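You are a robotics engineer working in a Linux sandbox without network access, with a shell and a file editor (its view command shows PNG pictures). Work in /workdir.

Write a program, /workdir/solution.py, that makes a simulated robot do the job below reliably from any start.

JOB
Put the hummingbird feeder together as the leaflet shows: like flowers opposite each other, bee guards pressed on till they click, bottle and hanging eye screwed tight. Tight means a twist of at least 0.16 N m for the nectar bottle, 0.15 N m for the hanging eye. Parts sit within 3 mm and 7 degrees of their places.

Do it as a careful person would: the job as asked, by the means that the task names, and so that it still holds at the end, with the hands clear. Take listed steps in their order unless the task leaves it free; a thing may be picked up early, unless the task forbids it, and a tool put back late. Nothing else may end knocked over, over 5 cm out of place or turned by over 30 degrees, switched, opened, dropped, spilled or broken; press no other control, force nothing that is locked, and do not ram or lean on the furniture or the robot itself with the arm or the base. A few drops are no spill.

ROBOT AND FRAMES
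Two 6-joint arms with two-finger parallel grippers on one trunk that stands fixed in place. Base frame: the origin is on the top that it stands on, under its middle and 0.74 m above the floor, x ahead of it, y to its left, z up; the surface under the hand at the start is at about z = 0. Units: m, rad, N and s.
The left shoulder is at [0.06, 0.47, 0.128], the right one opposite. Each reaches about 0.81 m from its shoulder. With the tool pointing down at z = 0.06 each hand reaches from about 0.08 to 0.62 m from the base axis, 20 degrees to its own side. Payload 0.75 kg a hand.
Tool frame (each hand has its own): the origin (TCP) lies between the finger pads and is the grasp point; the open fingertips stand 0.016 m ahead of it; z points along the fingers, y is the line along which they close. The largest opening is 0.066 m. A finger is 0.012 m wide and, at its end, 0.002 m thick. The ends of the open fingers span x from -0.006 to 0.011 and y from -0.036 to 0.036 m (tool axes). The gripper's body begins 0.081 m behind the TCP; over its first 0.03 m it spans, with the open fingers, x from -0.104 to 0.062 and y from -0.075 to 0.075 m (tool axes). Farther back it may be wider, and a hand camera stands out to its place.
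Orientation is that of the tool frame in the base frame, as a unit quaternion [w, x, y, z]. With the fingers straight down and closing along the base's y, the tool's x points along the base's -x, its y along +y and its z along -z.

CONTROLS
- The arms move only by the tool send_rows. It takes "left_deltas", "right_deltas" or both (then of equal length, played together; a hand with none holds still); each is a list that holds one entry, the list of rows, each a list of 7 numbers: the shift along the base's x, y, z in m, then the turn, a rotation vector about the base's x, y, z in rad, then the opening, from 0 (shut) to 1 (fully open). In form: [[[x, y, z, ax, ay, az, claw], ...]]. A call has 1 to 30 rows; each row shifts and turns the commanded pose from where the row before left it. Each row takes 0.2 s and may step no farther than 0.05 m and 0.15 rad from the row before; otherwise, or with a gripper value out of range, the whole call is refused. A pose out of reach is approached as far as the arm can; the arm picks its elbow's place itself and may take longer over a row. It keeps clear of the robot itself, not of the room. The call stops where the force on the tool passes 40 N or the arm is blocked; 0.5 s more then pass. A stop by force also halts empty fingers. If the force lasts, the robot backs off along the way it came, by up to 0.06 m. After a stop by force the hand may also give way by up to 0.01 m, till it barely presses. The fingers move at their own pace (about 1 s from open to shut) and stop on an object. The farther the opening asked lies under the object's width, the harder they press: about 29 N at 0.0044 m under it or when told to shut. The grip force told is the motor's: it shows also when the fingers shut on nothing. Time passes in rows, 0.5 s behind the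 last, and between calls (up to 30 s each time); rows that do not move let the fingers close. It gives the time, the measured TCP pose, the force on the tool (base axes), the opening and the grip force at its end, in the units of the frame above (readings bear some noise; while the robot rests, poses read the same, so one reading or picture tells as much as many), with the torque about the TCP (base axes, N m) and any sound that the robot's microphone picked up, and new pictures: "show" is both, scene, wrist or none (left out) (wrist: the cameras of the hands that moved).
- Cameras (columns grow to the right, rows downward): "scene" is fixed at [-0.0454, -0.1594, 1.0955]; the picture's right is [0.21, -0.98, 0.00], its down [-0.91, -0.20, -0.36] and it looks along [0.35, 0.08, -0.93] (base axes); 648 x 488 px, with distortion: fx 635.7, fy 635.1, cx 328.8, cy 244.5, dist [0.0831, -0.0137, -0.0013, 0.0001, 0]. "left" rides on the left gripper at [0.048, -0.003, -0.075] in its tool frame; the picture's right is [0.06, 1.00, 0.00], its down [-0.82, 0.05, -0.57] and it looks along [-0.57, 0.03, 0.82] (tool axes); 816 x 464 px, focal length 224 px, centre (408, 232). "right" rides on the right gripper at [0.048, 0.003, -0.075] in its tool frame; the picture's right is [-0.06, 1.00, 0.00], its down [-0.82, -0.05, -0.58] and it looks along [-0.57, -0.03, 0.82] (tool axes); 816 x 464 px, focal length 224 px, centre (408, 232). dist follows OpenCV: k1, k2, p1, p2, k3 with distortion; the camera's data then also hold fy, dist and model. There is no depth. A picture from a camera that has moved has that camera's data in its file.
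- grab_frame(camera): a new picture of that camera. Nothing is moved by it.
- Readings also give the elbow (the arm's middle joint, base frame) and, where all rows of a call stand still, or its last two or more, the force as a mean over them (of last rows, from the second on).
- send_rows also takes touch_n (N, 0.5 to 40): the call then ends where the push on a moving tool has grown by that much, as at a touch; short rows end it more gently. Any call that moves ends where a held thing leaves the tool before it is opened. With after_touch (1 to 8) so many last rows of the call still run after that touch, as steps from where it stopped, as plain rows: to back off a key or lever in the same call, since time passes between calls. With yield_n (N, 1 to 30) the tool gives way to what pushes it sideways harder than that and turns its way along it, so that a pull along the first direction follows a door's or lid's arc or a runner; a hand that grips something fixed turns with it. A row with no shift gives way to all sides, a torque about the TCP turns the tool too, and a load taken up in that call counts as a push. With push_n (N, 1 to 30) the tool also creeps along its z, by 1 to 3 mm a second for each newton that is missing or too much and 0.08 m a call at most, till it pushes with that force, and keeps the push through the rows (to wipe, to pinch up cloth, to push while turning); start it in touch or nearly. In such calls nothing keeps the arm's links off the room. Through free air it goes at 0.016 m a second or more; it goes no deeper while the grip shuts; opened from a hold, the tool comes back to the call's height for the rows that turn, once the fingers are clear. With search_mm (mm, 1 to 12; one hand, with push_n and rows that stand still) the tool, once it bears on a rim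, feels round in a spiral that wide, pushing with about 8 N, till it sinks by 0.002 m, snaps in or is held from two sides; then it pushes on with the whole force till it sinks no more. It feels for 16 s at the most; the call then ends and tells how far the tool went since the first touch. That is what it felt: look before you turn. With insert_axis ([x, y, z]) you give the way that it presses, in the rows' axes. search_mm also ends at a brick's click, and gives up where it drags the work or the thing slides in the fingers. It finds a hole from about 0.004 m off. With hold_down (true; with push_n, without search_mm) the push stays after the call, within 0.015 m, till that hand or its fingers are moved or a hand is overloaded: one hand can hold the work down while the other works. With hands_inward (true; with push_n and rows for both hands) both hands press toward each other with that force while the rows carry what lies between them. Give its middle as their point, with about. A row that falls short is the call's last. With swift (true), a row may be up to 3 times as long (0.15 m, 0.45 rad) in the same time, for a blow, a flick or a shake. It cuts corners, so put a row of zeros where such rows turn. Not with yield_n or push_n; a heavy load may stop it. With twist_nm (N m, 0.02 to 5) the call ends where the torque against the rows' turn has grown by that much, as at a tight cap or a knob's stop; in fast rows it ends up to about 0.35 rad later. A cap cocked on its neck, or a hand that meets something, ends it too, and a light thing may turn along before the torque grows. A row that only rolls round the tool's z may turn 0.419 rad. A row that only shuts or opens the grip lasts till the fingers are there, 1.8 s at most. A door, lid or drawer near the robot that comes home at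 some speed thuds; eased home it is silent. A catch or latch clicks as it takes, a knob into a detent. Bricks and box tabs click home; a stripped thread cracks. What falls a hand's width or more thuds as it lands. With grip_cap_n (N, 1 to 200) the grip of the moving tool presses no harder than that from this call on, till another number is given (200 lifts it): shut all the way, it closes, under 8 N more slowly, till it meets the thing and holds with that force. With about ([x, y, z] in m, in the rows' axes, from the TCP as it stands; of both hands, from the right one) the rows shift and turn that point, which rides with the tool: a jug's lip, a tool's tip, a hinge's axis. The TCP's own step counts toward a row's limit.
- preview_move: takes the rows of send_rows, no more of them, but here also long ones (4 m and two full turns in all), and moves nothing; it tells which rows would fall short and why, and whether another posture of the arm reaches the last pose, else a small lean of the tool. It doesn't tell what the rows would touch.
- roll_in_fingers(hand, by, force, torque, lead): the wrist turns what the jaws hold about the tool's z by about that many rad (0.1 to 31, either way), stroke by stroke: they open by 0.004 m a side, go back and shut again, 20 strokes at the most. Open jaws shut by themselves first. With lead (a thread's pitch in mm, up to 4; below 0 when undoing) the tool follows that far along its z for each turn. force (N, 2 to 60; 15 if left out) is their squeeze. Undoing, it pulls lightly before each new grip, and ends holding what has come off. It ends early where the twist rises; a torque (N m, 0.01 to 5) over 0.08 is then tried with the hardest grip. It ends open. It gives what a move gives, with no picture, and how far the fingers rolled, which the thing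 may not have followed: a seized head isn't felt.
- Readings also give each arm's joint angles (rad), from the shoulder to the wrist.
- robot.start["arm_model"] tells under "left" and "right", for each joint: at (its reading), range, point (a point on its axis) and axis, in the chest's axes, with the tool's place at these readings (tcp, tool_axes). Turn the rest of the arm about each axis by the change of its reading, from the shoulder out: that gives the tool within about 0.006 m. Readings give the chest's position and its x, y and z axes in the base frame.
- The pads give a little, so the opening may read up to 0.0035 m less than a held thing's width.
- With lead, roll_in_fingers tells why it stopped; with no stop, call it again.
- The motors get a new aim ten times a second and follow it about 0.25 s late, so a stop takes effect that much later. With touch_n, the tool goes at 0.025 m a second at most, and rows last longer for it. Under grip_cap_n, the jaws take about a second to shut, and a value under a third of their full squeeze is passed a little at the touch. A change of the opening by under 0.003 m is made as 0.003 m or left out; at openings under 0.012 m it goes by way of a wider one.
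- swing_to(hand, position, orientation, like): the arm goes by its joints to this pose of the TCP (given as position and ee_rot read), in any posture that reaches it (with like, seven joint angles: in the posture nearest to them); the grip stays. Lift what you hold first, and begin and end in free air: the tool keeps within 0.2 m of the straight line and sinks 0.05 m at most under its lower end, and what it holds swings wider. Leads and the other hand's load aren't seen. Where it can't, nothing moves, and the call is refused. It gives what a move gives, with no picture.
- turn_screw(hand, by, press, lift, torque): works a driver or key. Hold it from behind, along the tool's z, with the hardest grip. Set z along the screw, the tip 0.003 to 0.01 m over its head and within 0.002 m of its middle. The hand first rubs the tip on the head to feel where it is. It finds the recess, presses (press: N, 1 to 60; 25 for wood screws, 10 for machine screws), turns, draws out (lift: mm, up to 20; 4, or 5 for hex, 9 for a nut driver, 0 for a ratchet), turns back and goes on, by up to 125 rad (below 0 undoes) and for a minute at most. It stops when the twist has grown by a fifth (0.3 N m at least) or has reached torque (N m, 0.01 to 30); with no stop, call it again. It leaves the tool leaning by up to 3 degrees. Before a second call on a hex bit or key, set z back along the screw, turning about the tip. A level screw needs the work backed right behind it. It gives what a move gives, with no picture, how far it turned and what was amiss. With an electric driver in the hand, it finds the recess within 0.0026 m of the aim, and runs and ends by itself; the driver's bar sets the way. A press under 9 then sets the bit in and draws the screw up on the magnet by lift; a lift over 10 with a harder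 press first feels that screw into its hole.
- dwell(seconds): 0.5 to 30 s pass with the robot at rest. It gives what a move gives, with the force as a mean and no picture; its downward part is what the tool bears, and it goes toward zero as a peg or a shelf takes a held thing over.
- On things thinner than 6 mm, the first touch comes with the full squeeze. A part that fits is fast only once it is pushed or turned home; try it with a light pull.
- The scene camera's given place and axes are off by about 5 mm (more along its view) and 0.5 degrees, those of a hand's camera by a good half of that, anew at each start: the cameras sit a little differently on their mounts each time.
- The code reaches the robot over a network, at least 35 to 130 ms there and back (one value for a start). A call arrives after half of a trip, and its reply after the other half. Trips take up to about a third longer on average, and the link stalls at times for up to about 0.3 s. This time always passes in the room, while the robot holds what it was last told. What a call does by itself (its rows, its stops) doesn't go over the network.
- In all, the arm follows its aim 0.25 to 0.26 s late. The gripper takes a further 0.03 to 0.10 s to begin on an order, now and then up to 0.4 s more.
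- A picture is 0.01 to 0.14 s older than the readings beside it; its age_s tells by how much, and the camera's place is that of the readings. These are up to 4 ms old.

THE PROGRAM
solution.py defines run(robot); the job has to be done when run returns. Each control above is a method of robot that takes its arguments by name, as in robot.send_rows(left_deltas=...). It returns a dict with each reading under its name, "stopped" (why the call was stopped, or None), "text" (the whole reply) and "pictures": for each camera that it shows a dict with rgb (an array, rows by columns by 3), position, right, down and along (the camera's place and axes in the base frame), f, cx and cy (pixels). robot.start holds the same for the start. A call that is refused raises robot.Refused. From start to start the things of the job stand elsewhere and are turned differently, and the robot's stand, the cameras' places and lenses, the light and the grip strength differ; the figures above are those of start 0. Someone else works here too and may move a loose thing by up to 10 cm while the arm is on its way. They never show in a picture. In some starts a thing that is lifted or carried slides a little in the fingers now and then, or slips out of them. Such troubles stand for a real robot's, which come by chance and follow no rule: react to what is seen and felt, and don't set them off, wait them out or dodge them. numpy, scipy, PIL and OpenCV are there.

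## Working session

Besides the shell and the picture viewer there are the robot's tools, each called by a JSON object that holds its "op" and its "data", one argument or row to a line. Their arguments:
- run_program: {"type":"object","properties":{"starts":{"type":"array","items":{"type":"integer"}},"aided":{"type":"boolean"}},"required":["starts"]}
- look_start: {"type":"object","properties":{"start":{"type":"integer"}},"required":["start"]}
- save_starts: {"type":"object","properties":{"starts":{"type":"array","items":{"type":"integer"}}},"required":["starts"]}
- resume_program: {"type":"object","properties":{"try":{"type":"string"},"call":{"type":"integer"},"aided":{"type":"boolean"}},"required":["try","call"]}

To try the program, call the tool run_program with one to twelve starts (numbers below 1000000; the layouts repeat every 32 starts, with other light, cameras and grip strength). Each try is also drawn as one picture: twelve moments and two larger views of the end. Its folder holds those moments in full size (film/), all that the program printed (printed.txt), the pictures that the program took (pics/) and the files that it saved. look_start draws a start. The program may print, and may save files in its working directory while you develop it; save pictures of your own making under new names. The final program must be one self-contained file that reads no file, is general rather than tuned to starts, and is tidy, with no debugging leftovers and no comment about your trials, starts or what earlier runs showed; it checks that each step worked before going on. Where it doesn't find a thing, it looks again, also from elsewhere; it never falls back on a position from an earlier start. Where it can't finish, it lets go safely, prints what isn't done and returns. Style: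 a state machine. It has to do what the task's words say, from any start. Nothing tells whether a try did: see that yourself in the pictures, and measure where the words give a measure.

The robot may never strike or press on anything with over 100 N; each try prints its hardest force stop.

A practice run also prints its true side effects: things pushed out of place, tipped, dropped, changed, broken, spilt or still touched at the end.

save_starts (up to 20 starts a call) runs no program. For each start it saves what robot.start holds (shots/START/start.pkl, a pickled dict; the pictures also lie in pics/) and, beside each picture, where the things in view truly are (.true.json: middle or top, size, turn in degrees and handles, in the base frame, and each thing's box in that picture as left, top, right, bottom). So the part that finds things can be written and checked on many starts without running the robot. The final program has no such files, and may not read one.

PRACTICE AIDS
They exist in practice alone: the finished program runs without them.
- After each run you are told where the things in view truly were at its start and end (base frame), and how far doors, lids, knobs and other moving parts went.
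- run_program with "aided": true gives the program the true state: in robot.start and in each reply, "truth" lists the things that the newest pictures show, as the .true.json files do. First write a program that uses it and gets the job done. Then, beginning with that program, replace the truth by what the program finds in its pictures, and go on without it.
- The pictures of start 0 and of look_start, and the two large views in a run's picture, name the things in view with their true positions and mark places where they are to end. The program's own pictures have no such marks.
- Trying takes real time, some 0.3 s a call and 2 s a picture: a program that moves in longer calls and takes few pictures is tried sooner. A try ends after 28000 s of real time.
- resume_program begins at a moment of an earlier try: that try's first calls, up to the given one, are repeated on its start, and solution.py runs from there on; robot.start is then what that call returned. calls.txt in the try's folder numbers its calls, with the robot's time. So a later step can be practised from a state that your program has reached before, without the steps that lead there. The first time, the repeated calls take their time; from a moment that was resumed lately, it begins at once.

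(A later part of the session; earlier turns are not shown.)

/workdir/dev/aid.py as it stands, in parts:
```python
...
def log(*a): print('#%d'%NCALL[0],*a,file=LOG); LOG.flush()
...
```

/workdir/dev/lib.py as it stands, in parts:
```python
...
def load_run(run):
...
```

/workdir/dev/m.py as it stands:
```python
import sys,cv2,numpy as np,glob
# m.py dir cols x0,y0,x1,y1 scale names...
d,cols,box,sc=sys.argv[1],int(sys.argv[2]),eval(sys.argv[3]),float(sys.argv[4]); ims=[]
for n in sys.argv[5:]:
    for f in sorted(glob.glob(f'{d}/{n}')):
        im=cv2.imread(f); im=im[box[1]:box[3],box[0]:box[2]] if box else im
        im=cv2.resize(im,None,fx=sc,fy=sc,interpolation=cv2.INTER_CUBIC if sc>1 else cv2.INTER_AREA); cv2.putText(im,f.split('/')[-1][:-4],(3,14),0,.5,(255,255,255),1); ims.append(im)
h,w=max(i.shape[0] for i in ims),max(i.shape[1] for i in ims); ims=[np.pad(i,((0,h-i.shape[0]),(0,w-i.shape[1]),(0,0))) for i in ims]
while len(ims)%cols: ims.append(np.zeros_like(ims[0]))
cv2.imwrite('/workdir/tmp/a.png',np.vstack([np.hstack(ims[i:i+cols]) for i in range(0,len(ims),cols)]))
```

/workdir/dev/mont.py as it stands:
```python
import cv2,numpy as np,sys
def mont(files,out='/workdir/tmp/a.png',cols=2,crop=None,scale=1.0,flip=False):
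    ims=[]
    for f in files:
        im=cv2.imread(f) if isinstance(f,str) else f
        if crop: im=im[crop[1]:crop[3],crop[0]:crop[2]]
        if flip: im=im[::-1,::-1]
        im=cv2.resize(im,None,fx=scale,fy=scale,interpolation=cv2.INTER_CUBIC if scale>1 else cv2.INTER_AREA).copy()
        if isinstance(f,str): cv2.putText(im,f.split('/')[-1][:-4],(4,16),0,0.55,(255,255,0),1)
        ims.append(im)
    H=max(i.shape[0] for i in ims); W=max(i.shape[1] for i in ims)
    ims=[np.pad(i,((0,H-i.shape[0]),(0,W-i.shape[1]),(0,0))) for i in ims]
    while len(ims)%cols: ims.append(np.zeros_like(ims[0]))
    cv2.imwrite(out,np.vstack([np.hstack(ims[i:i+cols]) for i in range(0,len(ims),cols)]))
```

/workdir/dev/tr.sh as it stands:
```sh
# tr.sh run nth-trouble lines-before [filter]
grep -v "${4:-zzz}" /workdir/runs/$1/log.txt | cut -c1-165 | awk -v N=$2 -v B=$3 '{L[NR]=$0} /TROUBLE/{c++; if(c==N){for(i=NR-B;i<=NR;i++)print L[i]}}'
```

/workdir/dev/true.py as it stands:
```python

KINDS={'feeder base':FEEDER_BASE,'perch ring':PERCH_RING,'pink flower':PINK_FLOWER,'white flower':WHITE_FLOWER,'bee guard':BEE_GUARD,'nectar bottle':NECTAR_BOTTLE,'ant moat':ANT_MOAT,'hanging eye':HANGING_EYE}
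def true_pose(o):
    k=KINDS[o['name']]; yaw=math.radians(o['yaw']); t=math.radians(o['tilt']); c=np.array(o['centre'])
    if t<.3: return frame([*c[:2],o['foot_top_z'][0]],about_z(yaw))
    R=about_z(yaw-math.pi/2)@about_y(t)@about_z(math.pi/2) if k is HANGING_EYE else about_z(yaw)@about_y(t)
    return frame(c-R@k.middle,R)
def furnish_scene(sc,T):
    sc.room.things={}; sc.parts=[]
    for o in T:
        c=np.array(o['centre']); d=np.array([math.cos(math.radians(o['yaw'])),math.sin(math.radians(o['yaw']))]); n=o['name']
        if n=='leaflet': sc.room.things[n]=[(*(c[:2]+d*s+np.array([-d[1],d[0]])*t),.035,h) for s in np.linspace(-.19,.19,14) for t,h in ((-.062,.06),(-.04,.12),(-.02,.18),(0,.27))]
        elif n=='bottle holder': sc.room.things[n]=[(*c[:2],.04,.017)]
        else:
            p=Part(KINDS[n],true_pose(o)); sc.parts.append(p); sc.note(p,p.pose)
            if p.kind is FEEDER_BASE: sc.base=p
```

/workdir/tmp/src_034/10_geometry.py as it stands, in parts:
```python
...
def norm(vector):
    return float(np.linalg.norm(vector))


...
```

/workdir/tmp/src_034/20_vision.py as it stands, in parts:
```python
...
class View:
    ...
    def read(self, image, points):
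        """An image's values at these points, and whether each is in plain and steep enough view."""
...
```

```bash
cd /workdir; bash dev/tr.sh 034_start219 2 70 "bear" | cut -c1-220
```

```text
#358     down 3 [ 0.6  2.  -3.7] short 5.1 13.3
#359      fit sieve 1.00/36 [-0.   0.3  0. ]
#359     slipped False [0. 0. 0.] 0
#362      fit sieve 1.00/36 [-0.   0.3  0. ]
#362      fit base 0.96/105 [-0.3  0.8  0.1] [-0.1 -0.1 -0.7]
#362      fit spout 1.00/12 [-0.2  0.5 -0. ]
#363     settled 1 [0.2 0.2 0.4]
#365     down 2 [  1.   -0.5 -12. ] short -1.5 3.7
#366      fit sieve 1.00/36 [-0.   0.3 -0. ]
#366     slipped False [0. 0. 0.] 0
#366   in [ 1.3 -0.3 -7.5] [-2.5 -6.9  3.7]
#366   let go [187.4 -32.1  47.5] [-2.5 -6.9  3.7]
#369      fit sieve 1.00/36 [-0.3 -0.1  0. ]
#369   ON bee guard T(188 -34 z48 yaw140 tilt0) T(209 -82 z0 yaw158 tilt0)
#372      fit base 0.94/126 [ 0.2 -0.3  0.8] [-0.2  0.   0.4]
#372      fit sieve 1.00/36 [ 0.1  0.4 -0. ]
#376     settled 4 [ 0.6 -0.1 -0.1]
#379    ! heard: snap
#381 TAKE bee guard right [ 324.1 -236.5] -> [ 162.2 -101.6   55. ] tilts 0 0
#383      fit yellow 1.00/34 [ 1.1  1.4 -0.2] [ 0.  -0.  -0.8]
#383      fit sieve 1.00/36 [-0.5  0.1  0. ]
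#383   seen [ 325.2 -235.2] T(325 -237 z0 yaw54 tilt0)
#385      fit yellow 0.98/45 [-0.2 -0.1 -0.3] [ 0.  -0.   1.6]
#385      fit sieve 1.00/36 [-0.5  0.1  0. ]
#385   seen [ 325.  -235.3] T(325 -237 z0 yaw54 tilt0)
#386     settled 1 [ 0.1 -0.7  0.6]
#390      fit sieve 1.00/36 [-0.7 -0.3 -0. ]
#390   held [ 1.1 -0.3  0.4] w 0.0144 32.9 T(328 -237 z28 yaw54 tilt0)
#392      fit sieve 1.00/36 [-0.1 -0.1  0. ]
#392      fit base 1.00/124 [-1.8 -0.1  0.5] [ 0.  -0.2 -0.1]
#392      fit spout 1.00/12 [-0.5 -0.2 -0. ]
#394     settled 2 [ 0.1 -0.3 -1. ]
#397     down 3 [  1.4   0.4 -10.4] short -1.4 11.3
#398      fit sieve 1.00/36 [0.8 0.5 0. ]
#398     slipped False [0. 0. 0.] 0
#401      fit sieve 1.00/36 [ 0.8  0.5 -0. ]
#401      fit base 1.00/113 [0.  0.6 0.2] [-0.1 -0.2 -0.2]
#401      fit spout 1.00/12 [-0.4 -0.  -0. ]
#403     settled 2 [ 0.7  0.  -0.7]
#405     down 2 [ 1.5  0.5 -9.3] short -0.0 15.1
#406      fit sieve 0.97/36 [1.3 0.7 0. ]
#406     slipped False [ 1.5 -0.1  0. ] 0
#409      fit sieve 0.97/36 [-0.1  0.1  0. ]
#409      fit base 1.00/116 [-0.1 -0.2  0.2] [-0.  -0.1  0.1]
#409      fit spout 1.00/12 [-0.5 -0.2 -0. ]
#410     settled 1 [-0.2 -0.2 -0.8]
#412     down 2 [ 0.8  2.  -2.6] short 6.6 24.0
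#413      fit sieve 0.97/36 [-0.2 -0.2 -0. ]
#413     slipped False [0. 0. 0.] 0
#416      fit sieve 0.97/36 [-0.2 -0.2  0. ]
#416      fit base 0.98/97 [0.8 2.6 0. ] [-0.1 -0.1 -0.6]
#416      fit spout 1.00/12 [-0.6 -0.4 -0. ]
#417     settled 1 [0.6 0.  0.4]
#419     down 2 [ 0.7  0.4 -3.4] short 7.0 22.3
#420      fit sieve 0.97/36 [-0.2 -0.2 -0. ]
#420     slipped False [0. 0. 0.] 0
#423      fit sieve 0.97/36 [-0.2 -0.2  0. ]
#423      fit base 1.00/112 [0.9 1.1 0. ] [-0.  -0.1 -0.1]
#423      fit spout 1.00/12 [-0.5 -0.2 -0. ]
#425     settled 2 [ 0.2 -0.5 -1. ]
#427     down 2 [ 1.4  1.1 -2.7] short 6.3 20.3
#428      fit sieve 0.97/36 [-0.2 -0.2 -0. ]
#428     slipped False [0. 0. 0.] 0
#431      fit sieve 0.97/36 [-0.2 -0.2  0. ]
#431      fit base 0.98/100 [ 0.5  1.5 -0.3] [-0.1 -0.1 -0.3]
#431      fit spout 1.00/12 [-0.7 -0.2 -0. ]
#432     settled 1 [ 0.3 -0.2  0.2]
#433     down 1 [ 1.8  1.  -3.2] short 7.0 22.2
#434      fit sieve 0.97/36 [-0.2 -0.2 -0. ]
#434     slipped False [0. 0. 0.] 0
#435 TROUBLE the bee guard does not go in
```

```bash
cd /workdir; cat dev/pm.py; cd dev; python3 - <<'E'
from lib import *
sc,d,shot=load_run('034_start219')
for n in sorted(d['SHOTS']):
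    if 354<=n<=440:
        T=d['SHOTS'][n]['truth'] or []
        b=[o for o in T if o['name']=='feeder base']
        print(n,[(np.round(np.array(o['centre'])*1000,1).tolist(),round(o['tilt'])) for o in T if o['name'] in('feeder base',) or o['name']=='bee guard' and o['centre'][2]>.05 or 'flower' in o['name'] and norm(np.array(o['centre'][:2])-[.162,-.1016])<.01])
E
cd ..; python3 dev/pm.py 034_start219 4 "(300,130,520,330)" 1.6 390-434
```

```text
# pm.py run cols box scale calls... : montage by call number for unaided runs
import sys,glob,os,subprocess
run=sys.argv[1]; d=f'/workdir/runs/{run}'
calls=[int(l.split()[0]) for l in open(d+'/calls.txt') if 'grab_frame' in l]
pics=sorted((os.path.basename(f) for f in glob.glob(d+'/pics/*.png') if not os.path.basename(f).startswith('000')),key=lambda s:int(s.split('_')[0]))
assert len(pics)==len(calls),(len(pics),len(calls))
M=dict(zip(calls,pics)); want=[]
for a in sys.argv[5:]:
    lo,hi=(a.split('-')*2)[:2]; want+=[c for c in calls if int(lo)<=c<=int(hi)]
print([(c,M[c]) for c in want])
subprocess.run(['python3','/workdir/dev/m.py',d+'/pics',*sys.argv[2:5],*[M[c] for c in want]])
354 [([209.0, -83.0, 28.0], 0), ([160.0, -105.0, 40.0], 0), ([184.0, -24.0, 84.0], 1), ([257.0, -61.0, 54.0], 0)]
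359 [([209.0, -82.0, 28.0], 0), ([160.0, -104.0, 40.0], 0), ([190.0, -33.0, 62.0], 1), ([258.0, -61.0, 54.0], 0)]
362 [([209.0, -82.0, 28.0], 0), ([160.0, -104.0, 40.0], 0), ([178.0, -18.0, 84.0], 1), ([258.0, -61.0, 54.0], 0)]
366 [([209.0, -82.0, 28.0], 0), ([160.0, -104.0, 40.0], 0), ([188.0, -34.0, 55.0], 1), ([258.0, -61.0, 54.0], 0)]
369 [([209.0, -82.0, 28.0], 0), ([160.0, -104.0, 40.0], 0), ([188.0, -34.0, 55.0], 0), ([258.0, -61.0, 54.0], 0)]
372 [([209.0, -82.0, 28.0], 0), ([160.0, -104.0, 40.0], 0), ([188.0, -34.0, 55.0], 0), ([258.0, -61.0, 54.0], 0)]
383 [([209.0, -82.0, 28.0], 0), ([160.0, -104.0, 40.0], 0), ([188.0, -34.0, 54.0], 0), ([258.0, -61.0, 54.0], 0)]
385 [([209.0, -82.0, 28.0], 0), ([160.0, -104.0, 40.0], 0), ([188.0, -34.0, 54.0], 0), ([258.0, -61.0, 54.0], 0)]
390 [([209.0, -82.0, 28.0], 0), ([160.0, -104.0, 40.0], 0), ([188.0, -34.0, 54.0], 0), ([258.0, -61.0, 54.0], 0)]
392 [([209.0, -82.0, 28.0], 0), ([160.0, -104.0, 40.0], 0), ([188.0, -34.0, 54.0], 0), ([258.0, -61.0, 54.0], 0), ([153.0, -111.0, 82.0], 0)]
398 [([209.0, -82.0, 28.0], 0), ([160.0, -104.0, 40.0], 0), ([188.0, -34.0, 54.0], 0), ([258.0, -61.0, 54.0], 0), ([162.0, -103.0, 56.0], 10)]
401 [([209.0, -82.0, 28.0], 0), ([160.0, -103.0, 40.0], 0), ([188.0, -33.0, 54.0], 0), ([258.0, -61.0, 54.0], 0), ([147.0, -111.0, 84.0], 10)]
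406 [([209.0, -82.0, 28.0], 0), ([161.0, -103.0, 40.0], 0), ([188.0, -33.0, 54.0], 0), ([258.0, -61.0, 54.0], 0), ([162.0, -102.0, 57.0], 17)]
409 [([209.0, -82.0, 28.0], 0), ([160.0, -103.0, 40.0], 0), ([188.0, -33.0, 54.0], 0), ([258.0, -61.0, 54.0], 0), ([148.0, -109.0, 84.0], 17)]
413 [([210.0, -79.0, 27.0], 0), ([161.0, -100.0, 40.0], 0), ([189.0, -30.0, 54.0], 0), ([259.0, -59.0, 54.0], 0), ([160.0, -102.0, 64.0], 16)]
416 [([210.0, -79.0, 28.0], 0), ([161.0, -100.0, 40.0], 0), ([190.0, -30.0, 54.0], 0), ([259.0, -59.0, 54.0], 0), ([145.0, -111.0, 85.0], 17)]
420 [([210.0, -78.0, 27.0], 0), ([161.0, -99.0, 40.0], 0), ([190.0, -29.0, 54.0], 0), ([259.0, -58.0, 54.0], 0), ([159.0, -100.0, 64.0], 17)]
423 [([211.0, -78.0, 28.0], 0), ([162.0, -99.0, 40.0], 0), ([190.0, -29.0, 54.0], 0), ([259.0, -58.0, 54.0], 0), ([149.0, -108.0, 85.0], 17)]
428 [([211.0, -77.0, 27.0], 0), ([162.0, -97.0, 40.0], 0), ([191.0, -28.0, 54.0], 0), ([260.0, -56.0, 54.0], 0), ([162.0, -98.0, 64.0], 16)]
431 [([211.0, -76.0, 28.0], 0), ([162.0, -97.0, 40.0], 0), ([191.0, -28.0, 54.0], 0), ([260.0, -56.0, 54.0], 0), ([145.0, -108.0, 84.0], 17)]
434 [([212.0, -75.0, 27.0], 0), ([163.0, -96.0, 40.0], 0), ([192.0, -26.0, 54.0], 0), ([261.0, -55.0, 54.0], 0), ([162.0, -98.0, 64.0], 16)]
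438 [([212.0, -75.0, 28.0], 0), ([163.0, -96.0, 40.0], 0), ([192.0, -26.0, 54.0], 0), ([261.0, -55.0, 54.0], 0)]
[(390, '434_right.png'), (392, '436_right.png'), (398, '442_right.png'), (401, '445_right.png'), (406, '450_right.png'), (409, '453_right.png'), (413, '457_right.png'), (416, '460_right.png'), (420, '465_right.png'), (423, '468_right.png'), (428, '473_right.png'), (431, '476_right.png'), (434, '479_right.png')]
```

View /workdir/tmp/a.png

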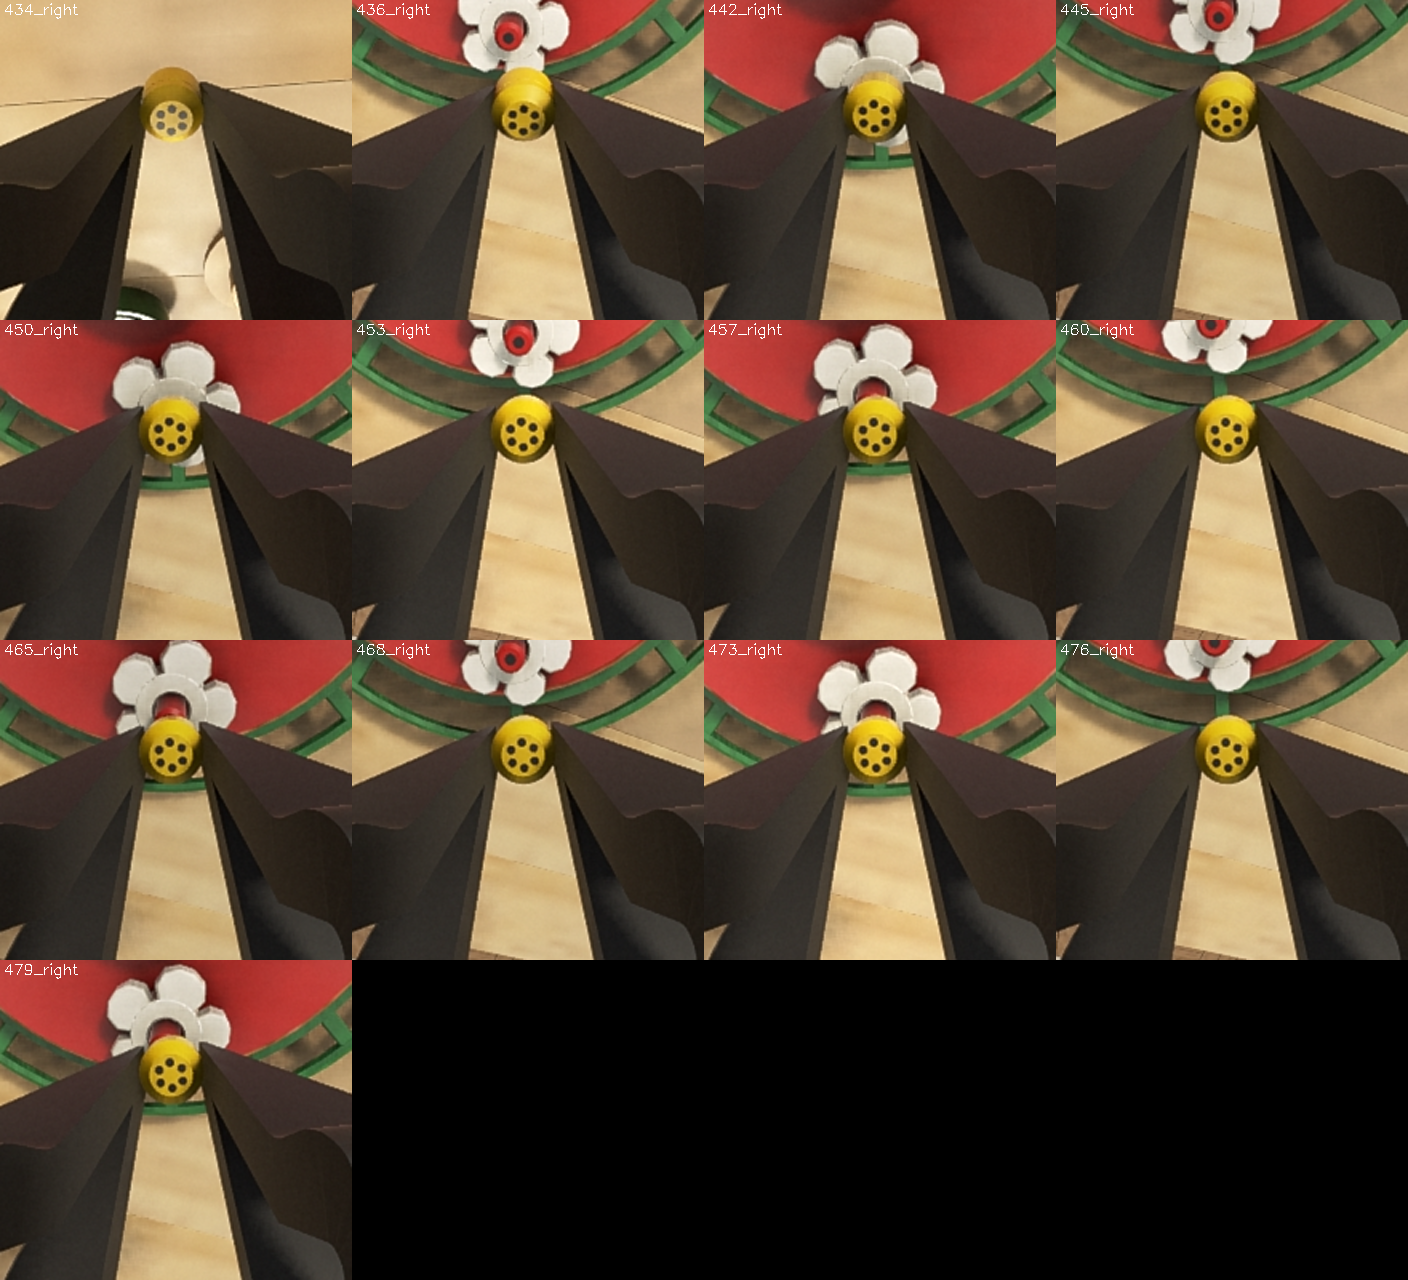

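```bash
cd /workdir; grep -v bear runs/034_start219/log.txt | cut -c1-200 | awk '/#435 TROUBLE/{f=1} f&&n++<400' | grep -v "fit " | head -70
```

```text
#435 TROUBLE the bee guard does not go in
#439     down 1 [ -0.3  -0.4 -20.5] short 0.5 12.9
#440   let go [ 329.9 -236.1    1.3] [-3.9 -1.4 -1.6]
#472 survey bas(211 -74) bot(462 -85 lying) ant(470 -273) bee(335 -235) han(436 57 lying)
#480 survey bas(211 -74) bot(462 -85 lying) ant(472 -273) bee(333 -237) han(436 57 lying)
#500 survey bas(211 -74) bot(462 -85 lying) ant(472 -273) bee(333 -235) han(436 57 lying)
#509 survey bas(212 -73) bot(463 -86 lying) ant(472 -273) bee(333 -235) han(436 57 lying)
#509 TAKE bee guard right [ 333.3 -235.6] -> [162.6 -90.   55. ] tilts 0 0
#511   seen [ 334.3 -235.2] T(334 -237 z0 yaw64 tilt0)
#513   seen [ 334.1 -235.3] T(334 -237 z0 yaw64 tilt0)
#515     settled 2 [0.6 0.4 1. ]
#519   held [-0.6 -0.3 -0.4] w 0.0144 32.9 T(336 -237 z27 yaw64 tilt1)
#527     settled 6 [ 0.7 -0.2 -0.5]
#530     down 3 [ 0.5  1.3 -6.1] short 3.5 15.6
#531     slipped False [0. 0. 0.] 0
#540     settled 6 [-0.3  0.4  1.6]
#541     down 1 [  0.6  -1.  -11.9] short -0.3 6.6
#542     slipped False [0. 0. 0.] 0
#542   in [ 0.3 -0.5 -6.3] [-0.1  1.   6.6]
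#542   let go [163.4 -93.4  48.8] [-0.1  1.   6.6]
#545   ON bee guard T(164 -95 z48 yaw-163 tilt0) T(213 -75 z0 yaw157 tilt0)
#549     settled 1 [-0.1 -0.1 -1.2]
#553    ! heard: snap
#571 LUMP yellow 8 0 ('bee g', array([164., -95.,  54.]), 0) ('bee g', array([193., -26.,  54.]), 0) ('bee g', array([262., -55.,  54.]), 0)
#571 RESCUED False bee guard
#571 TAKE bottle right [463.9 -86.3] -> [ 240.7 -211.2   29. ] tilts 30 30
#573   seen [464.6 -84.8] T(464 -89 z-9 yaw64 tilt91)
#575   seen [464.8 -84. ] T(464 -89 z-9 yaw64 tilt91)
#577     settled 2 [ 0.4 -0.  -1. ]
#581   held [-0.9 -0.1 -1.1] w 0.0566 32.8 T(462 -84 z11 yaw64 tilt91)
#584     down 1 [ -4.8   6.7 -22.8] short 0.6 7.8
#585   let go [ 240.8 -212.3   29.5] [-0.4  4.9  2. ]
#588   seen [ 307.7 -235.8] T(307 -239 z-12 yaw63 tilt91)
#588 TROUBLE no loose bee guard is to be seen
#618 survey bas(213 -73) bot(306 -236 lying) ant(470 -273) bee(425 -40) han(437 56 lying)
#618 TAKE bee guard right [425.9 -40.5] -> [ 230.2 -122.6   55. ] tilts 0 0
#621   seen [426.7 -42.1] T(428 -44 z0 yaw-156 tilt0)
#623   seen [426.6 -41.5] T(428 -44 z0 yaw-156 tilt0)
#625     settled 2 [ 1.2 -0.3  1.7]
#629   held [ 1.5 -0.3 -0.6] w 0.0144 33.2 T(429 -43 z26 yaw-156 tilt0)
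#636     settled 5 [0.5 0.  1.8]
#639     down 3 [  0.7  -0.4 -13.3] short -1.5 11.4
#640     slipped False [0. 0. 0.] 0
#640   in [ 1.3 -0.3 -7.5] [ 1.8  2.9 11.4]
#640   let go [ 233.5 -124.    47.5] [ 1.8  2.9 11.4]
#643   ON bee guard T(234 -125 z48 yaw-70 tilt0) T(214 -76 z0 yaw157 tilt0)
#649     settled 3 [0.3 0.7 0.5]
#653    ! heard: snap
#655 TAKE bottle right [ 306.8 -237. ] -> [ 290. -255.    0.] tilts 35 55
#657   seen [ 306.4 -237.1] T(307 -239 z-12 yaw63 tilt91)
#659   seen [ 306.5 -236.8] T(307 -239 z-12 yaw63 tilt91)
#661     settled 2 [ 0.6  0.9 -0.5]
#665   held [-2.  -0.4 -1.1] w 0.0559 33.3 T(310 -239 z13 yaw63 tilt90)
#668     down 1 [ -2.7   2.4 -19.4] short 0.0 4.7
#669   let go [ 288.9 -258.8    0. ] [-7.  -1.9 -2.9]
#671 TAKE bottle right [ 288.9 -258.8] -> [212.4 -75.7  47. ] tilts 0 0
#673   seen [ 288.8 -261.5] T(288 -263 z0 yaw-175 tilt0)
#675   seen [ 288.9 -261.5] T(288 -263 z0 yaw-175 tilt0)
#677     settled 2 [ 1.   0.4 -1.6]
#681   held [-3.4  0.2 -0.3] w 0.0555 33.2 T(290 -265 z27 yaw-175 tilt0)
#685     settled 2 [-0.3 -0.1 -1.1]
#687     down 1 [ 1.5 -0.5 -8. ] short 0.3 7.2
#688     slipped False [0. 0. 0.] 0
#688   in [ 0.8  0.1 -3.7] [0.3 1.6 7.2]
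#714    ! stopped in row 23 (right hand): the torque grew by the amount asked; the commanded pose is now the measured one
#749    ! stopped in row 10 (right hand): the torque grew by the amount asked; the commanded pose is now the measured one
#755   let go [203.4 -73.   33.9] [-2.6 -9.6  0.6]
#758   ON bottle T(207 -78 z34 yaw-170 tilt0) T(207 -78 z0 yaw80 tilt0)
#758 TAKE ant moat right [ 470.8 -273.7] -> [207.  -73.5 175. ] tilts 0 0
#760   seen [ 472.8 -274.6] T(473 -277 z0 yaw88 tilt0)
```

```bash
cd /workdir; python3 - <<'E'
import glob,re,collections
# statistics of guard descents
rows=[]
for f in sorted(glob.glob('runs/0[23]*/log.txt')):
    if int(f.split('/')[1][:3])<28: continue
    L=open(f).read().split('\n'); cur=None
    for l in L:
        if 'TAKE' in l or 'TROUBLE' in l or ' ON ' in l:
            if cur and cur['d']: cur['end']=l[:70]; rows.append(cur)
            cur=dict(run=f.split('/')[1],d=[],s=[]) if 'TAKE bee guard' in l and ' 55. ]' in l else None
        elif cur is not None:
            if ' down ' in l: cur['d'].append(l.split('down')[1])
            if 'fit sieve' in l and cur['d']: cur['s'].append(l.split('sieve')[1])
print(len(rows),collections.Counter(len(r['d']) for r in rows))
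for r in rows:
    if len(r['d'])>1 or 'TROUBLE' in r['end']: print(r['run'],r['end']); [print('     ',d) for d in r['d'][:3]]; print('      ',r['s'][0])
E
```

```text
259 Counter({1: 212, 2: 33, 4: 7, 3: 4, 6: 3})
028_start105 #234   ON bee guard T(164 -88 z48 yaw-93 tilt0) T(209 -59 z0 yaw-102 t
       4 [ 1.3  1.6 -9.2] short 2.2 12.8
       2 [ 0.6  1.  -9.1] short 0.9 7.1
        1.00/36 [0.4 0.3 0. ]
028_start107 #307   ON bee guard T(136 -20 z48 yaw-29 tilt0) T(175 -55 z0 yaw-87 ti
       3 [ 0.6  0.7 -6.2] short 4.3 14.5
       2 [ -0.    0.4 -12.2] short -2.1 3.0
        1.00/36 [-0.   0.1  0. ]
028_start107 #376   ON bee guard T(140 -95 z48 yaw100 tilt0) T(176 -56 z0 yaw-87 ti
       4 [ 0.4  1.  -8.5] short 1.9 15.3
       3 [  0.5   0.5 -10.1] short -0.2 4.9
        1.00/36 [-0.1  0.   0. ]
028_start109 #242   ON bee guard T(210 -51 z48 yaw-118 tilt0) T(245 -91 z0 yaw86 ti
       4 [ 0.4  1.6 -7.3] short 2.2 13.7
       2 [ -0.1   0.2 -10.6] short -1.4 3.7
        1.00/36 [ 0.1 -0.  -0. ]
028_start110 #262   ON bee guard T(253 -188 z48 yaw-16 tilt0) T(290 -226 z0 yaw-2 t
       3 [ 1.7  0.6 -6.4] short 3.0 18.0
       4 [ -0.1  -0.2 -12.3] short -2.8 13.4
        1.00/36 [0.3 0.1 0. ]
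028_start114 #384   ON bee guard T(557 -418 z48 yaw-95 tilt0) T(505 -406 z0 yaw-148
       4 [ 0.5 -0.6 -7.6] short 1.7 10.7
       3 [ 0.6 -0.4 -7.7] short 0.9 9.7
        1.00/36 [-0.  -0.1 -0. ]
028_start127 #282   ON bee guard T(515 -375 z48 yaw-47 tilt0) T(481 -416 z0 yaw95 t
       4 [ 1.4 -0.6 -8.5] short 2.5 13.7
       3 [ -0.2   0.2 -12.3] short -3.2 4.9
        1.00/36 [-0.   0.1 -0. ]
028_start127 #324   ON bee guard T(441 -383 z48 yaw-16 tilt0) T(482 -417 z0 yaw95 t
       4 [ 1.4 -0.9 -8.7] short 1.4 14.7
       3 [ 0.8 -0.4 -9.7] short 0.1 7.9
        1.00/36 [ 0.9 -0.4  0. ]
028_start98 #333   ON bee guard T(510 -360 z48 yaw-3 tilt0) T(469 -393 z0 yaw-96 t
       4 [ 0.1 -0.3 -9. ] short 1.6 9.8
       3 [ 1. -1. -7.] short 3.1 17.7
       3 [ 1.3 -1.4 -6.8] short 3.1 16.8
        1.00/36 [ 0.1 -0.   0. ]
028_start98 #376   ON bee guard T(438 -352 z48 yaw66 tilt0) T(471 -393 z0 yaw-96 t
       3 [ 1.5 -1.9 -6.2] short 3.7 18.5
       4 [ -0.1  -0.5 -12.4] short -2.8 9.7
        1.00/36 [-0.3 -0.1 -0. ]
029_start129 #291   ON bee guard T(275 -59 z48 yaw79 tilt0) T(310 -98 z0 yaw-93 til
       3 [ 1.   0.7 -6.2] short 3.2 18.9
       3 [ 0.4  0.8 -6.7] short 3.5 12.4
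       3 [ 1.6  1.5 -6. ] short 4.8 21.3
        1.00/36 [0.  0.1 0. ]
029_start129 #392   ON bee guard T(273 -132 z48 yaw80 tilt0) T(313 -97 z0 yaw-93 ti
       3 [ 2.   3.4 -4.9] short 4.5 21.5
       1 [  0.4  -0.3 -10. ] short -0.5 5.8
        1.00/36 [-0.1  0.3  0. ]
029_start136 #336   ON bee guard T(250 -69 z48 yaw162 tilt0) T(287 -106 z0 yaw-90 t
       4 [ 0.4  0.2 -8. ] short 1.6 16.2
       4 [ 0.6  0.7 -8.4] short 2.0 11.4
       1 [ 0.   1.1 -2.1] short 7.3 19.4
        1.00/36 [-0.6  0.7  0. ]
029_start143 #274   ON bee guard T(432 -270 z48 yaw31 tilt0) T(473 -303 z0 yaw6 til
       4 [ 1.5 -1.1 -8.4] short 1.6 16.5
       1 [ 0.5 -0.8 -9.2] short 0.9 8.9
        1.00/36 [ 0.2 -0.4 -0. ]
029_start143 #375   ON bee guard T(440 -346 z48 yaw122 tilt0) T(473 -305 z0 yaw6 ti
       4 [ 0.5  0.1 -7.1] short 1.9 15.2
       1 [ -0.8  -0.7 -10.1] short -0.5 6.2
        1.00/36 [ 0.2 -0.4  0. ]
029_start145 #281   ON bee guard T(148 -53 z48 yaw-160 tilt0) T(200 -42 z0 yaw146 t
       3 [ 0.5  1.4 -6.2] short 3.1 14.5
       1 [ -0.1  -0.2 -10.2] short 0.1 5.8
        1.00/36 [0.3 0.2 0. ]
029_start147 #256   ON bee guard T(153 18 z48 yaw-116 tilt0) T(184 -26 z0 yaw80 til
       4 [ 0.5  1.7 -7.4] short 2.2 18.1
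       1 [ -0.2  -0.2 -10. ] short 0.5 4.5
        1.00/36 [-0.1  0.1  0. ]
030_start35 #669 TROUBLE the bee guard does not go in
       1 [ 0.5  1.8 -1.1] short 9.0 19.7
       1 [ 0.3  0.7 -0.7] short 9.8 21.9
       1 [ 0.9  1.9 -1.8] short 8.3 19.1
        1.00/36 [0.3 1.3 0. ]
030_start35 #772   ON bee guard T(209 -109 z48 yaw119 tilt0) T(249 -74 z0 yaw87 ti
       4 [ 0.2  0.6 -9.3] short 2.7 14.6
       1 [  0.1  -0.5 -10.7] short -0.7 5.7
        1.00/36 [-0.2  0.2 -0. ]
030_start39 #570 TROUBLE the bee guard does not go in
       1 [ 0.   1.7 -2.2] short 7.9 21.1
       1 [-0.1  0.8 -1.5] short 8.2 20.9
       1 [ 1.   1.2 -2.2] short 7.8 19.8
        1.00/36 [-0.3 -0.1 -0. ]
030_start39 #689 TROUBLE the bee guard does not sit on its place
       2 [ 0.6 -0.3 -9. ] short 0.5 10.1
        1.00/36 [ 0.  -0.1  0. ]
030_start54 #550   ON bee guard T(176 1 z48 yaw157 tilt0) T(190 -49 z0 yaw-120 til
       3 [ 0.1  2.1 -7. ] short 3.6 16.3
       2 [ -0.1  -1.1 -12. ] short -2.3 1.2
        1.00/36 [-0.2  0.2  0. ]
031_start148 #294   ON bee guard T(446 -458 z48 yaw-36 tilt0) T(466 -409 z0 yaw-157
       3 [ 1.5 -0.5 -7.4] short 3.2 20.0
       2 [-0.5 -0.6 -9.6] short -1.0 4.8
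        1.00/36 [ 0.1 -0.1  0. ]
031_start151 #343   ON bee guard T(139 -14 z48 yaw9 tilt0) T(169 -57 z0 yaw-10 tilt
       2 [-0.   1.8 -4. ] short 5.5 15.3
       2 [ 0.5  1.2 -9.7] short 0.4 12.0
        1.00/36 [-0.5  1.2  0. ]
031_start154 #297   ON bee guard T(266 -71 z48 yaw-50 tilt0) T(303 -109 z0 yaw-1 ti
       4 [ 1.2  0.3 -8.2] short 1.8 17.2
       4 [  0.4   1.  -14. ] short -3.8 10.8
        1.00/36 [0.1 0.  0. ]
031_start157 #334   ON bee guard T(265 -145 z48 yaw-70 tilt0) T(298 -104 z0 yaw-83 
       4 [ 2.  -0.1 -8.1] short 1.7 14.0
       2 [  0.    0.  -10.7] short 0.8 13.5
        1.00/36 [ 0.5 -0.   0. ]
031_start158 #320 TROUBLE the bee guard does not sit on its place
       2 [  1.1   0.7 -10.4] short 0.4 14.2
        1.00/36 [0.3 0.1 0. ]
031_start158 #560 TROUBLE the bee guard does not sit on its place
       3 [ 0.3  1.5 -7.9] short 0.8 10.2
        1.00/36 [ 0.1  0.1 -0. ]
031_start158 #797   ON bee guard T(235 -13 z48 yaw-148 tilt0) T(192 -44 z0 yaw-99 t
       4 [ 0.8 -0.9 -8.8] short 2.0 16.4
       4 [ 0.7  0.3 -8.1] short 0.8 12.2
        0.97/36 [ 0.2 -0.2 -0. ]
031_start164 #277   ON bee guard T(511 -438 z48 yaw178 tilt0) T(488 -391 z0 yaw71 t
       3 [ 0.9 -0.1 -6. ] short 4.4 15.0
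       4 [ -0.1  -0.5 -10.3] short -1.3 11.3
        1.00/36 [ 0.2 -0.2  0. ]
031_start167 #200   ON bee guard T(166 30 z48 yaw3 tilt0) T(188 -18 z0 yaw70 tilt0)
       2 [ 1.3  0.7 -4. ] short 6.1 20.1
       1 [  0.6   0.1 -10.4] short 0.6 5.4
        1.00/36 [0.1 0.1 0. ]
033_start204 #294   ON bee guard T(150 -85 z48 yaw-78 tilt0) T(202 -75 z0 yaw56 til
       3 [ 1.3  0.6 -6.2] short 3.5 18.5
       4 [ 1.2  0.9 -7.2] short 1.9 14.9
       4 [ 0.3  1.  -8.4] short 1.1 12.9
        1.00/36 [ 0.1 -0.1 -0. ]
033_start206 #341   ON bee guard T(159 -4 z48 yaw-38 tilt0) T(195 -43 z0 yaw-2 tilt
       4 [ 0.2  0.4 -6.1] short 2.9 12.5
       3 [ -0.9   0.5 -14. ] short -3.8 5.2
        1.00/36 [-0.1  0.  -0. ]
033_start209 #283   ON bee guard T(157 -4 z48 yaw130 tilt0) T(168 -56 z0 yaw147 til
       2 [ 0.6  0.7 -4.5] short 5.4 18.6
       1 [ 0.4 -0.1 -9.5] short -0.7 6.0
        1.00/36 [0.1 0.1 0. ]
033_start209 #334   ON bee guard T(116 -64 z48 yaw-162 tilt0) T(168 -54 z0 yaw146 t
       3 [ 0.5  0.4 -6.9] short 3.1 16.9
       3 [-0.1  2.  -5.7] short 3.9 14.6
       1 [-0.4  0.1 -9.6] short 0.7 5.8
        1.00/36 [0.1 0.1 0. ]
033_start213 #243   ON bee guard T(368 -76 z48 yaw-144 tilt0) T(328 -111 z0 yaw-92 
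       4 [ 1.   1.5 -6.8] short 2.6 15.0
       2 [ 0.9  1.  -5.1] short 5.3 16.5
       1 [ 0.1 -0.  -7.7] short 1.0 5.7
        1.00/36 [1.  0.5 0. ]
033_start213 #306   ON bee guard T(292 -72 z48 yaw179 tilt0) T(328 -111 z0 yaw-92 t
       3 [-0.2  0.8 -4.9] short 4.3 12.4
       1 [ -0.1  -0.3 -11.5] short -0.2 6.7
        1.00/36 [-0.1  0.4  0. ]
034_start207 #309   ON bee guard T(435 -347 z48 yaw129 tilt0) T(466 -305 z0 yaw9 ti
       4 [ 1.4  0.7 -7.4] short 1.5 18.4
       1 [ -0.1  -0.2 -10.3] short -0.7 4.7
        1.00/36 [0.1 0.5 0. ]
034_start218 #247   ON bee guard T(338 -142 z48 yaw-124 tilt0) T(300 -105 z0 yaw0 t
       3 [ 0.9  0.9 -6. ] short 3.9 17.4
       4 [ 0.6  0.1 -7.7] short 2.0 14.8
       4 [ 0.5  0.  -7.8] short 2.3 19.5
        1.00/36 [ 0.1 -0.1  0. ]
034_start218 #286   ON bee guard T(264 -68 z48 yaw-48 tilt0) T(301 -105 z0 yaw0 til
       3 [ 0.6  1.3 -7.4] short 3.2 9.7
       4 [ -0.3   0.  -14.8] short -4.2 11.0
        1.00/36 [-0.   0.1  0. ]
034_start218 #351   ON bee guard T(263 -144 z48 yaw120 tilt0) T(301 -106 z0 yaw0 ti
       3 [ 0.3  0.6 -7. ] short 3.1 16.7
       1 [ 0.5  0.4 -9.5] short 0.3 5.8
        1.00/36 [0.8 0.4 0. ]
034_start219 #369   ON bee guard T(188 -34 z48 yaw140 tilt0) T(209 -82 z0 yaw158 ti
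       3 [ 0.8  1.2 -5.9] short 4.1 19.4
       3 [ 0.7  0.5 -4.6] short 4.5 14.8
       3 [ 0.6  2.  -3.7] short 5.1 13.3
        1.00/36 [-0.   0.3  0. ]
034_start219 #435 TROUBLE the bee guard does not go in
       3 [  1.4   0.4 -10.4] short -1.4 11.3
       2 [ 1.5  0.5 -9.3] short -0.0 15.1
       2 [ 0.8  2.  -2.6] short 6.6 24.0
        1.00/36 [0.8 0.5 0. ]
034_start219 #545   ON bee guard T(164 -95 z48 yaw-163 tilt0) T(213 -75 z0 yaw157 t
       3 [ 0.5  1.3 -6.1] short 3.5 15.6
       1 [  0.6  -1.  -11.9] short -0.3 6.6
        1.00/36 [0.1 0.  0. ]
034_start220 #260   ON bee guard T(225 -65 z48 yaw-56 tilt0) T(271 -92 z0 yaw-75 ti
       4 [ 0.9  0.2 -7.6] short 1.5 14.4
       2 [  0.1   0.  -11.8] short -1.7 5.3
        1.00/36 [ 0.5 -0.2 -0. ]
034_start220 #329   ON bee guard T(246 -137 z48 yaw-166 tilt0) T(272 -91 z0 yaw-75 
       4 [ 1.6  0.8 -8.5] short 1.3 18.0
       2 [ 0.8  0.5 -9.6] short 0.8 9.2
        1.00/36 [0.8 0.5 0. ]
034_start221 #331   ON bee guard T(265 -145 z48 yaw-39 tilt0) T(298 -103 z0 yaw-84 
       4 [ 1.7  0.5 -9.2] short 0.8 13.0
       1 [ 0.8 -0.  -8.8] short 0.6 6.5
        0.97/36 [1.1 0.1 0. ]
034_start223 #392   ON bee guard T(441 -381 z48 yaw119 tilt0) T(481 -416 z0 yaw93 t
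       3 [ 1.4 -0.9 -7.1] short 3.1 17.3
       4 [ 1.5 -1.2 -7.5] short 2.3 17.5
       1 [ 0.3 -0.5 -9.8] short -0.2 5.9
        1.00/36 [0.1 0.  0. ]
034_start223 #447   ON bee guard T(522 -451 z48 yaw24 tilt0) T(482 -417 z0 yaw94 ti
       3 [ 1.4 -0.6 -6.3] short 4.0 11.7
       3 [ 1.5 -0.5 -6. ] short 3.9 16.4
       3 [ 0.8 -0.9 -5.4] short 4.0 13.3
        1.00/36 [ 0.2 -0.2  0. ]
034_start225 #325   ON bee guard T(347 -145 z48 yaw-8 tilt0) T(310 -107 z0 yaw-91 t
       3 [ 0.5  1.  -6.7] short 3.1 19.6
       3 [ 1.   0.5 -7.1] short 3.1 14.2
       3 [ 0.5  0.1 -6.8] short 3.5 14.0
        1.00/36 [0.3 0.1 0. ]
```

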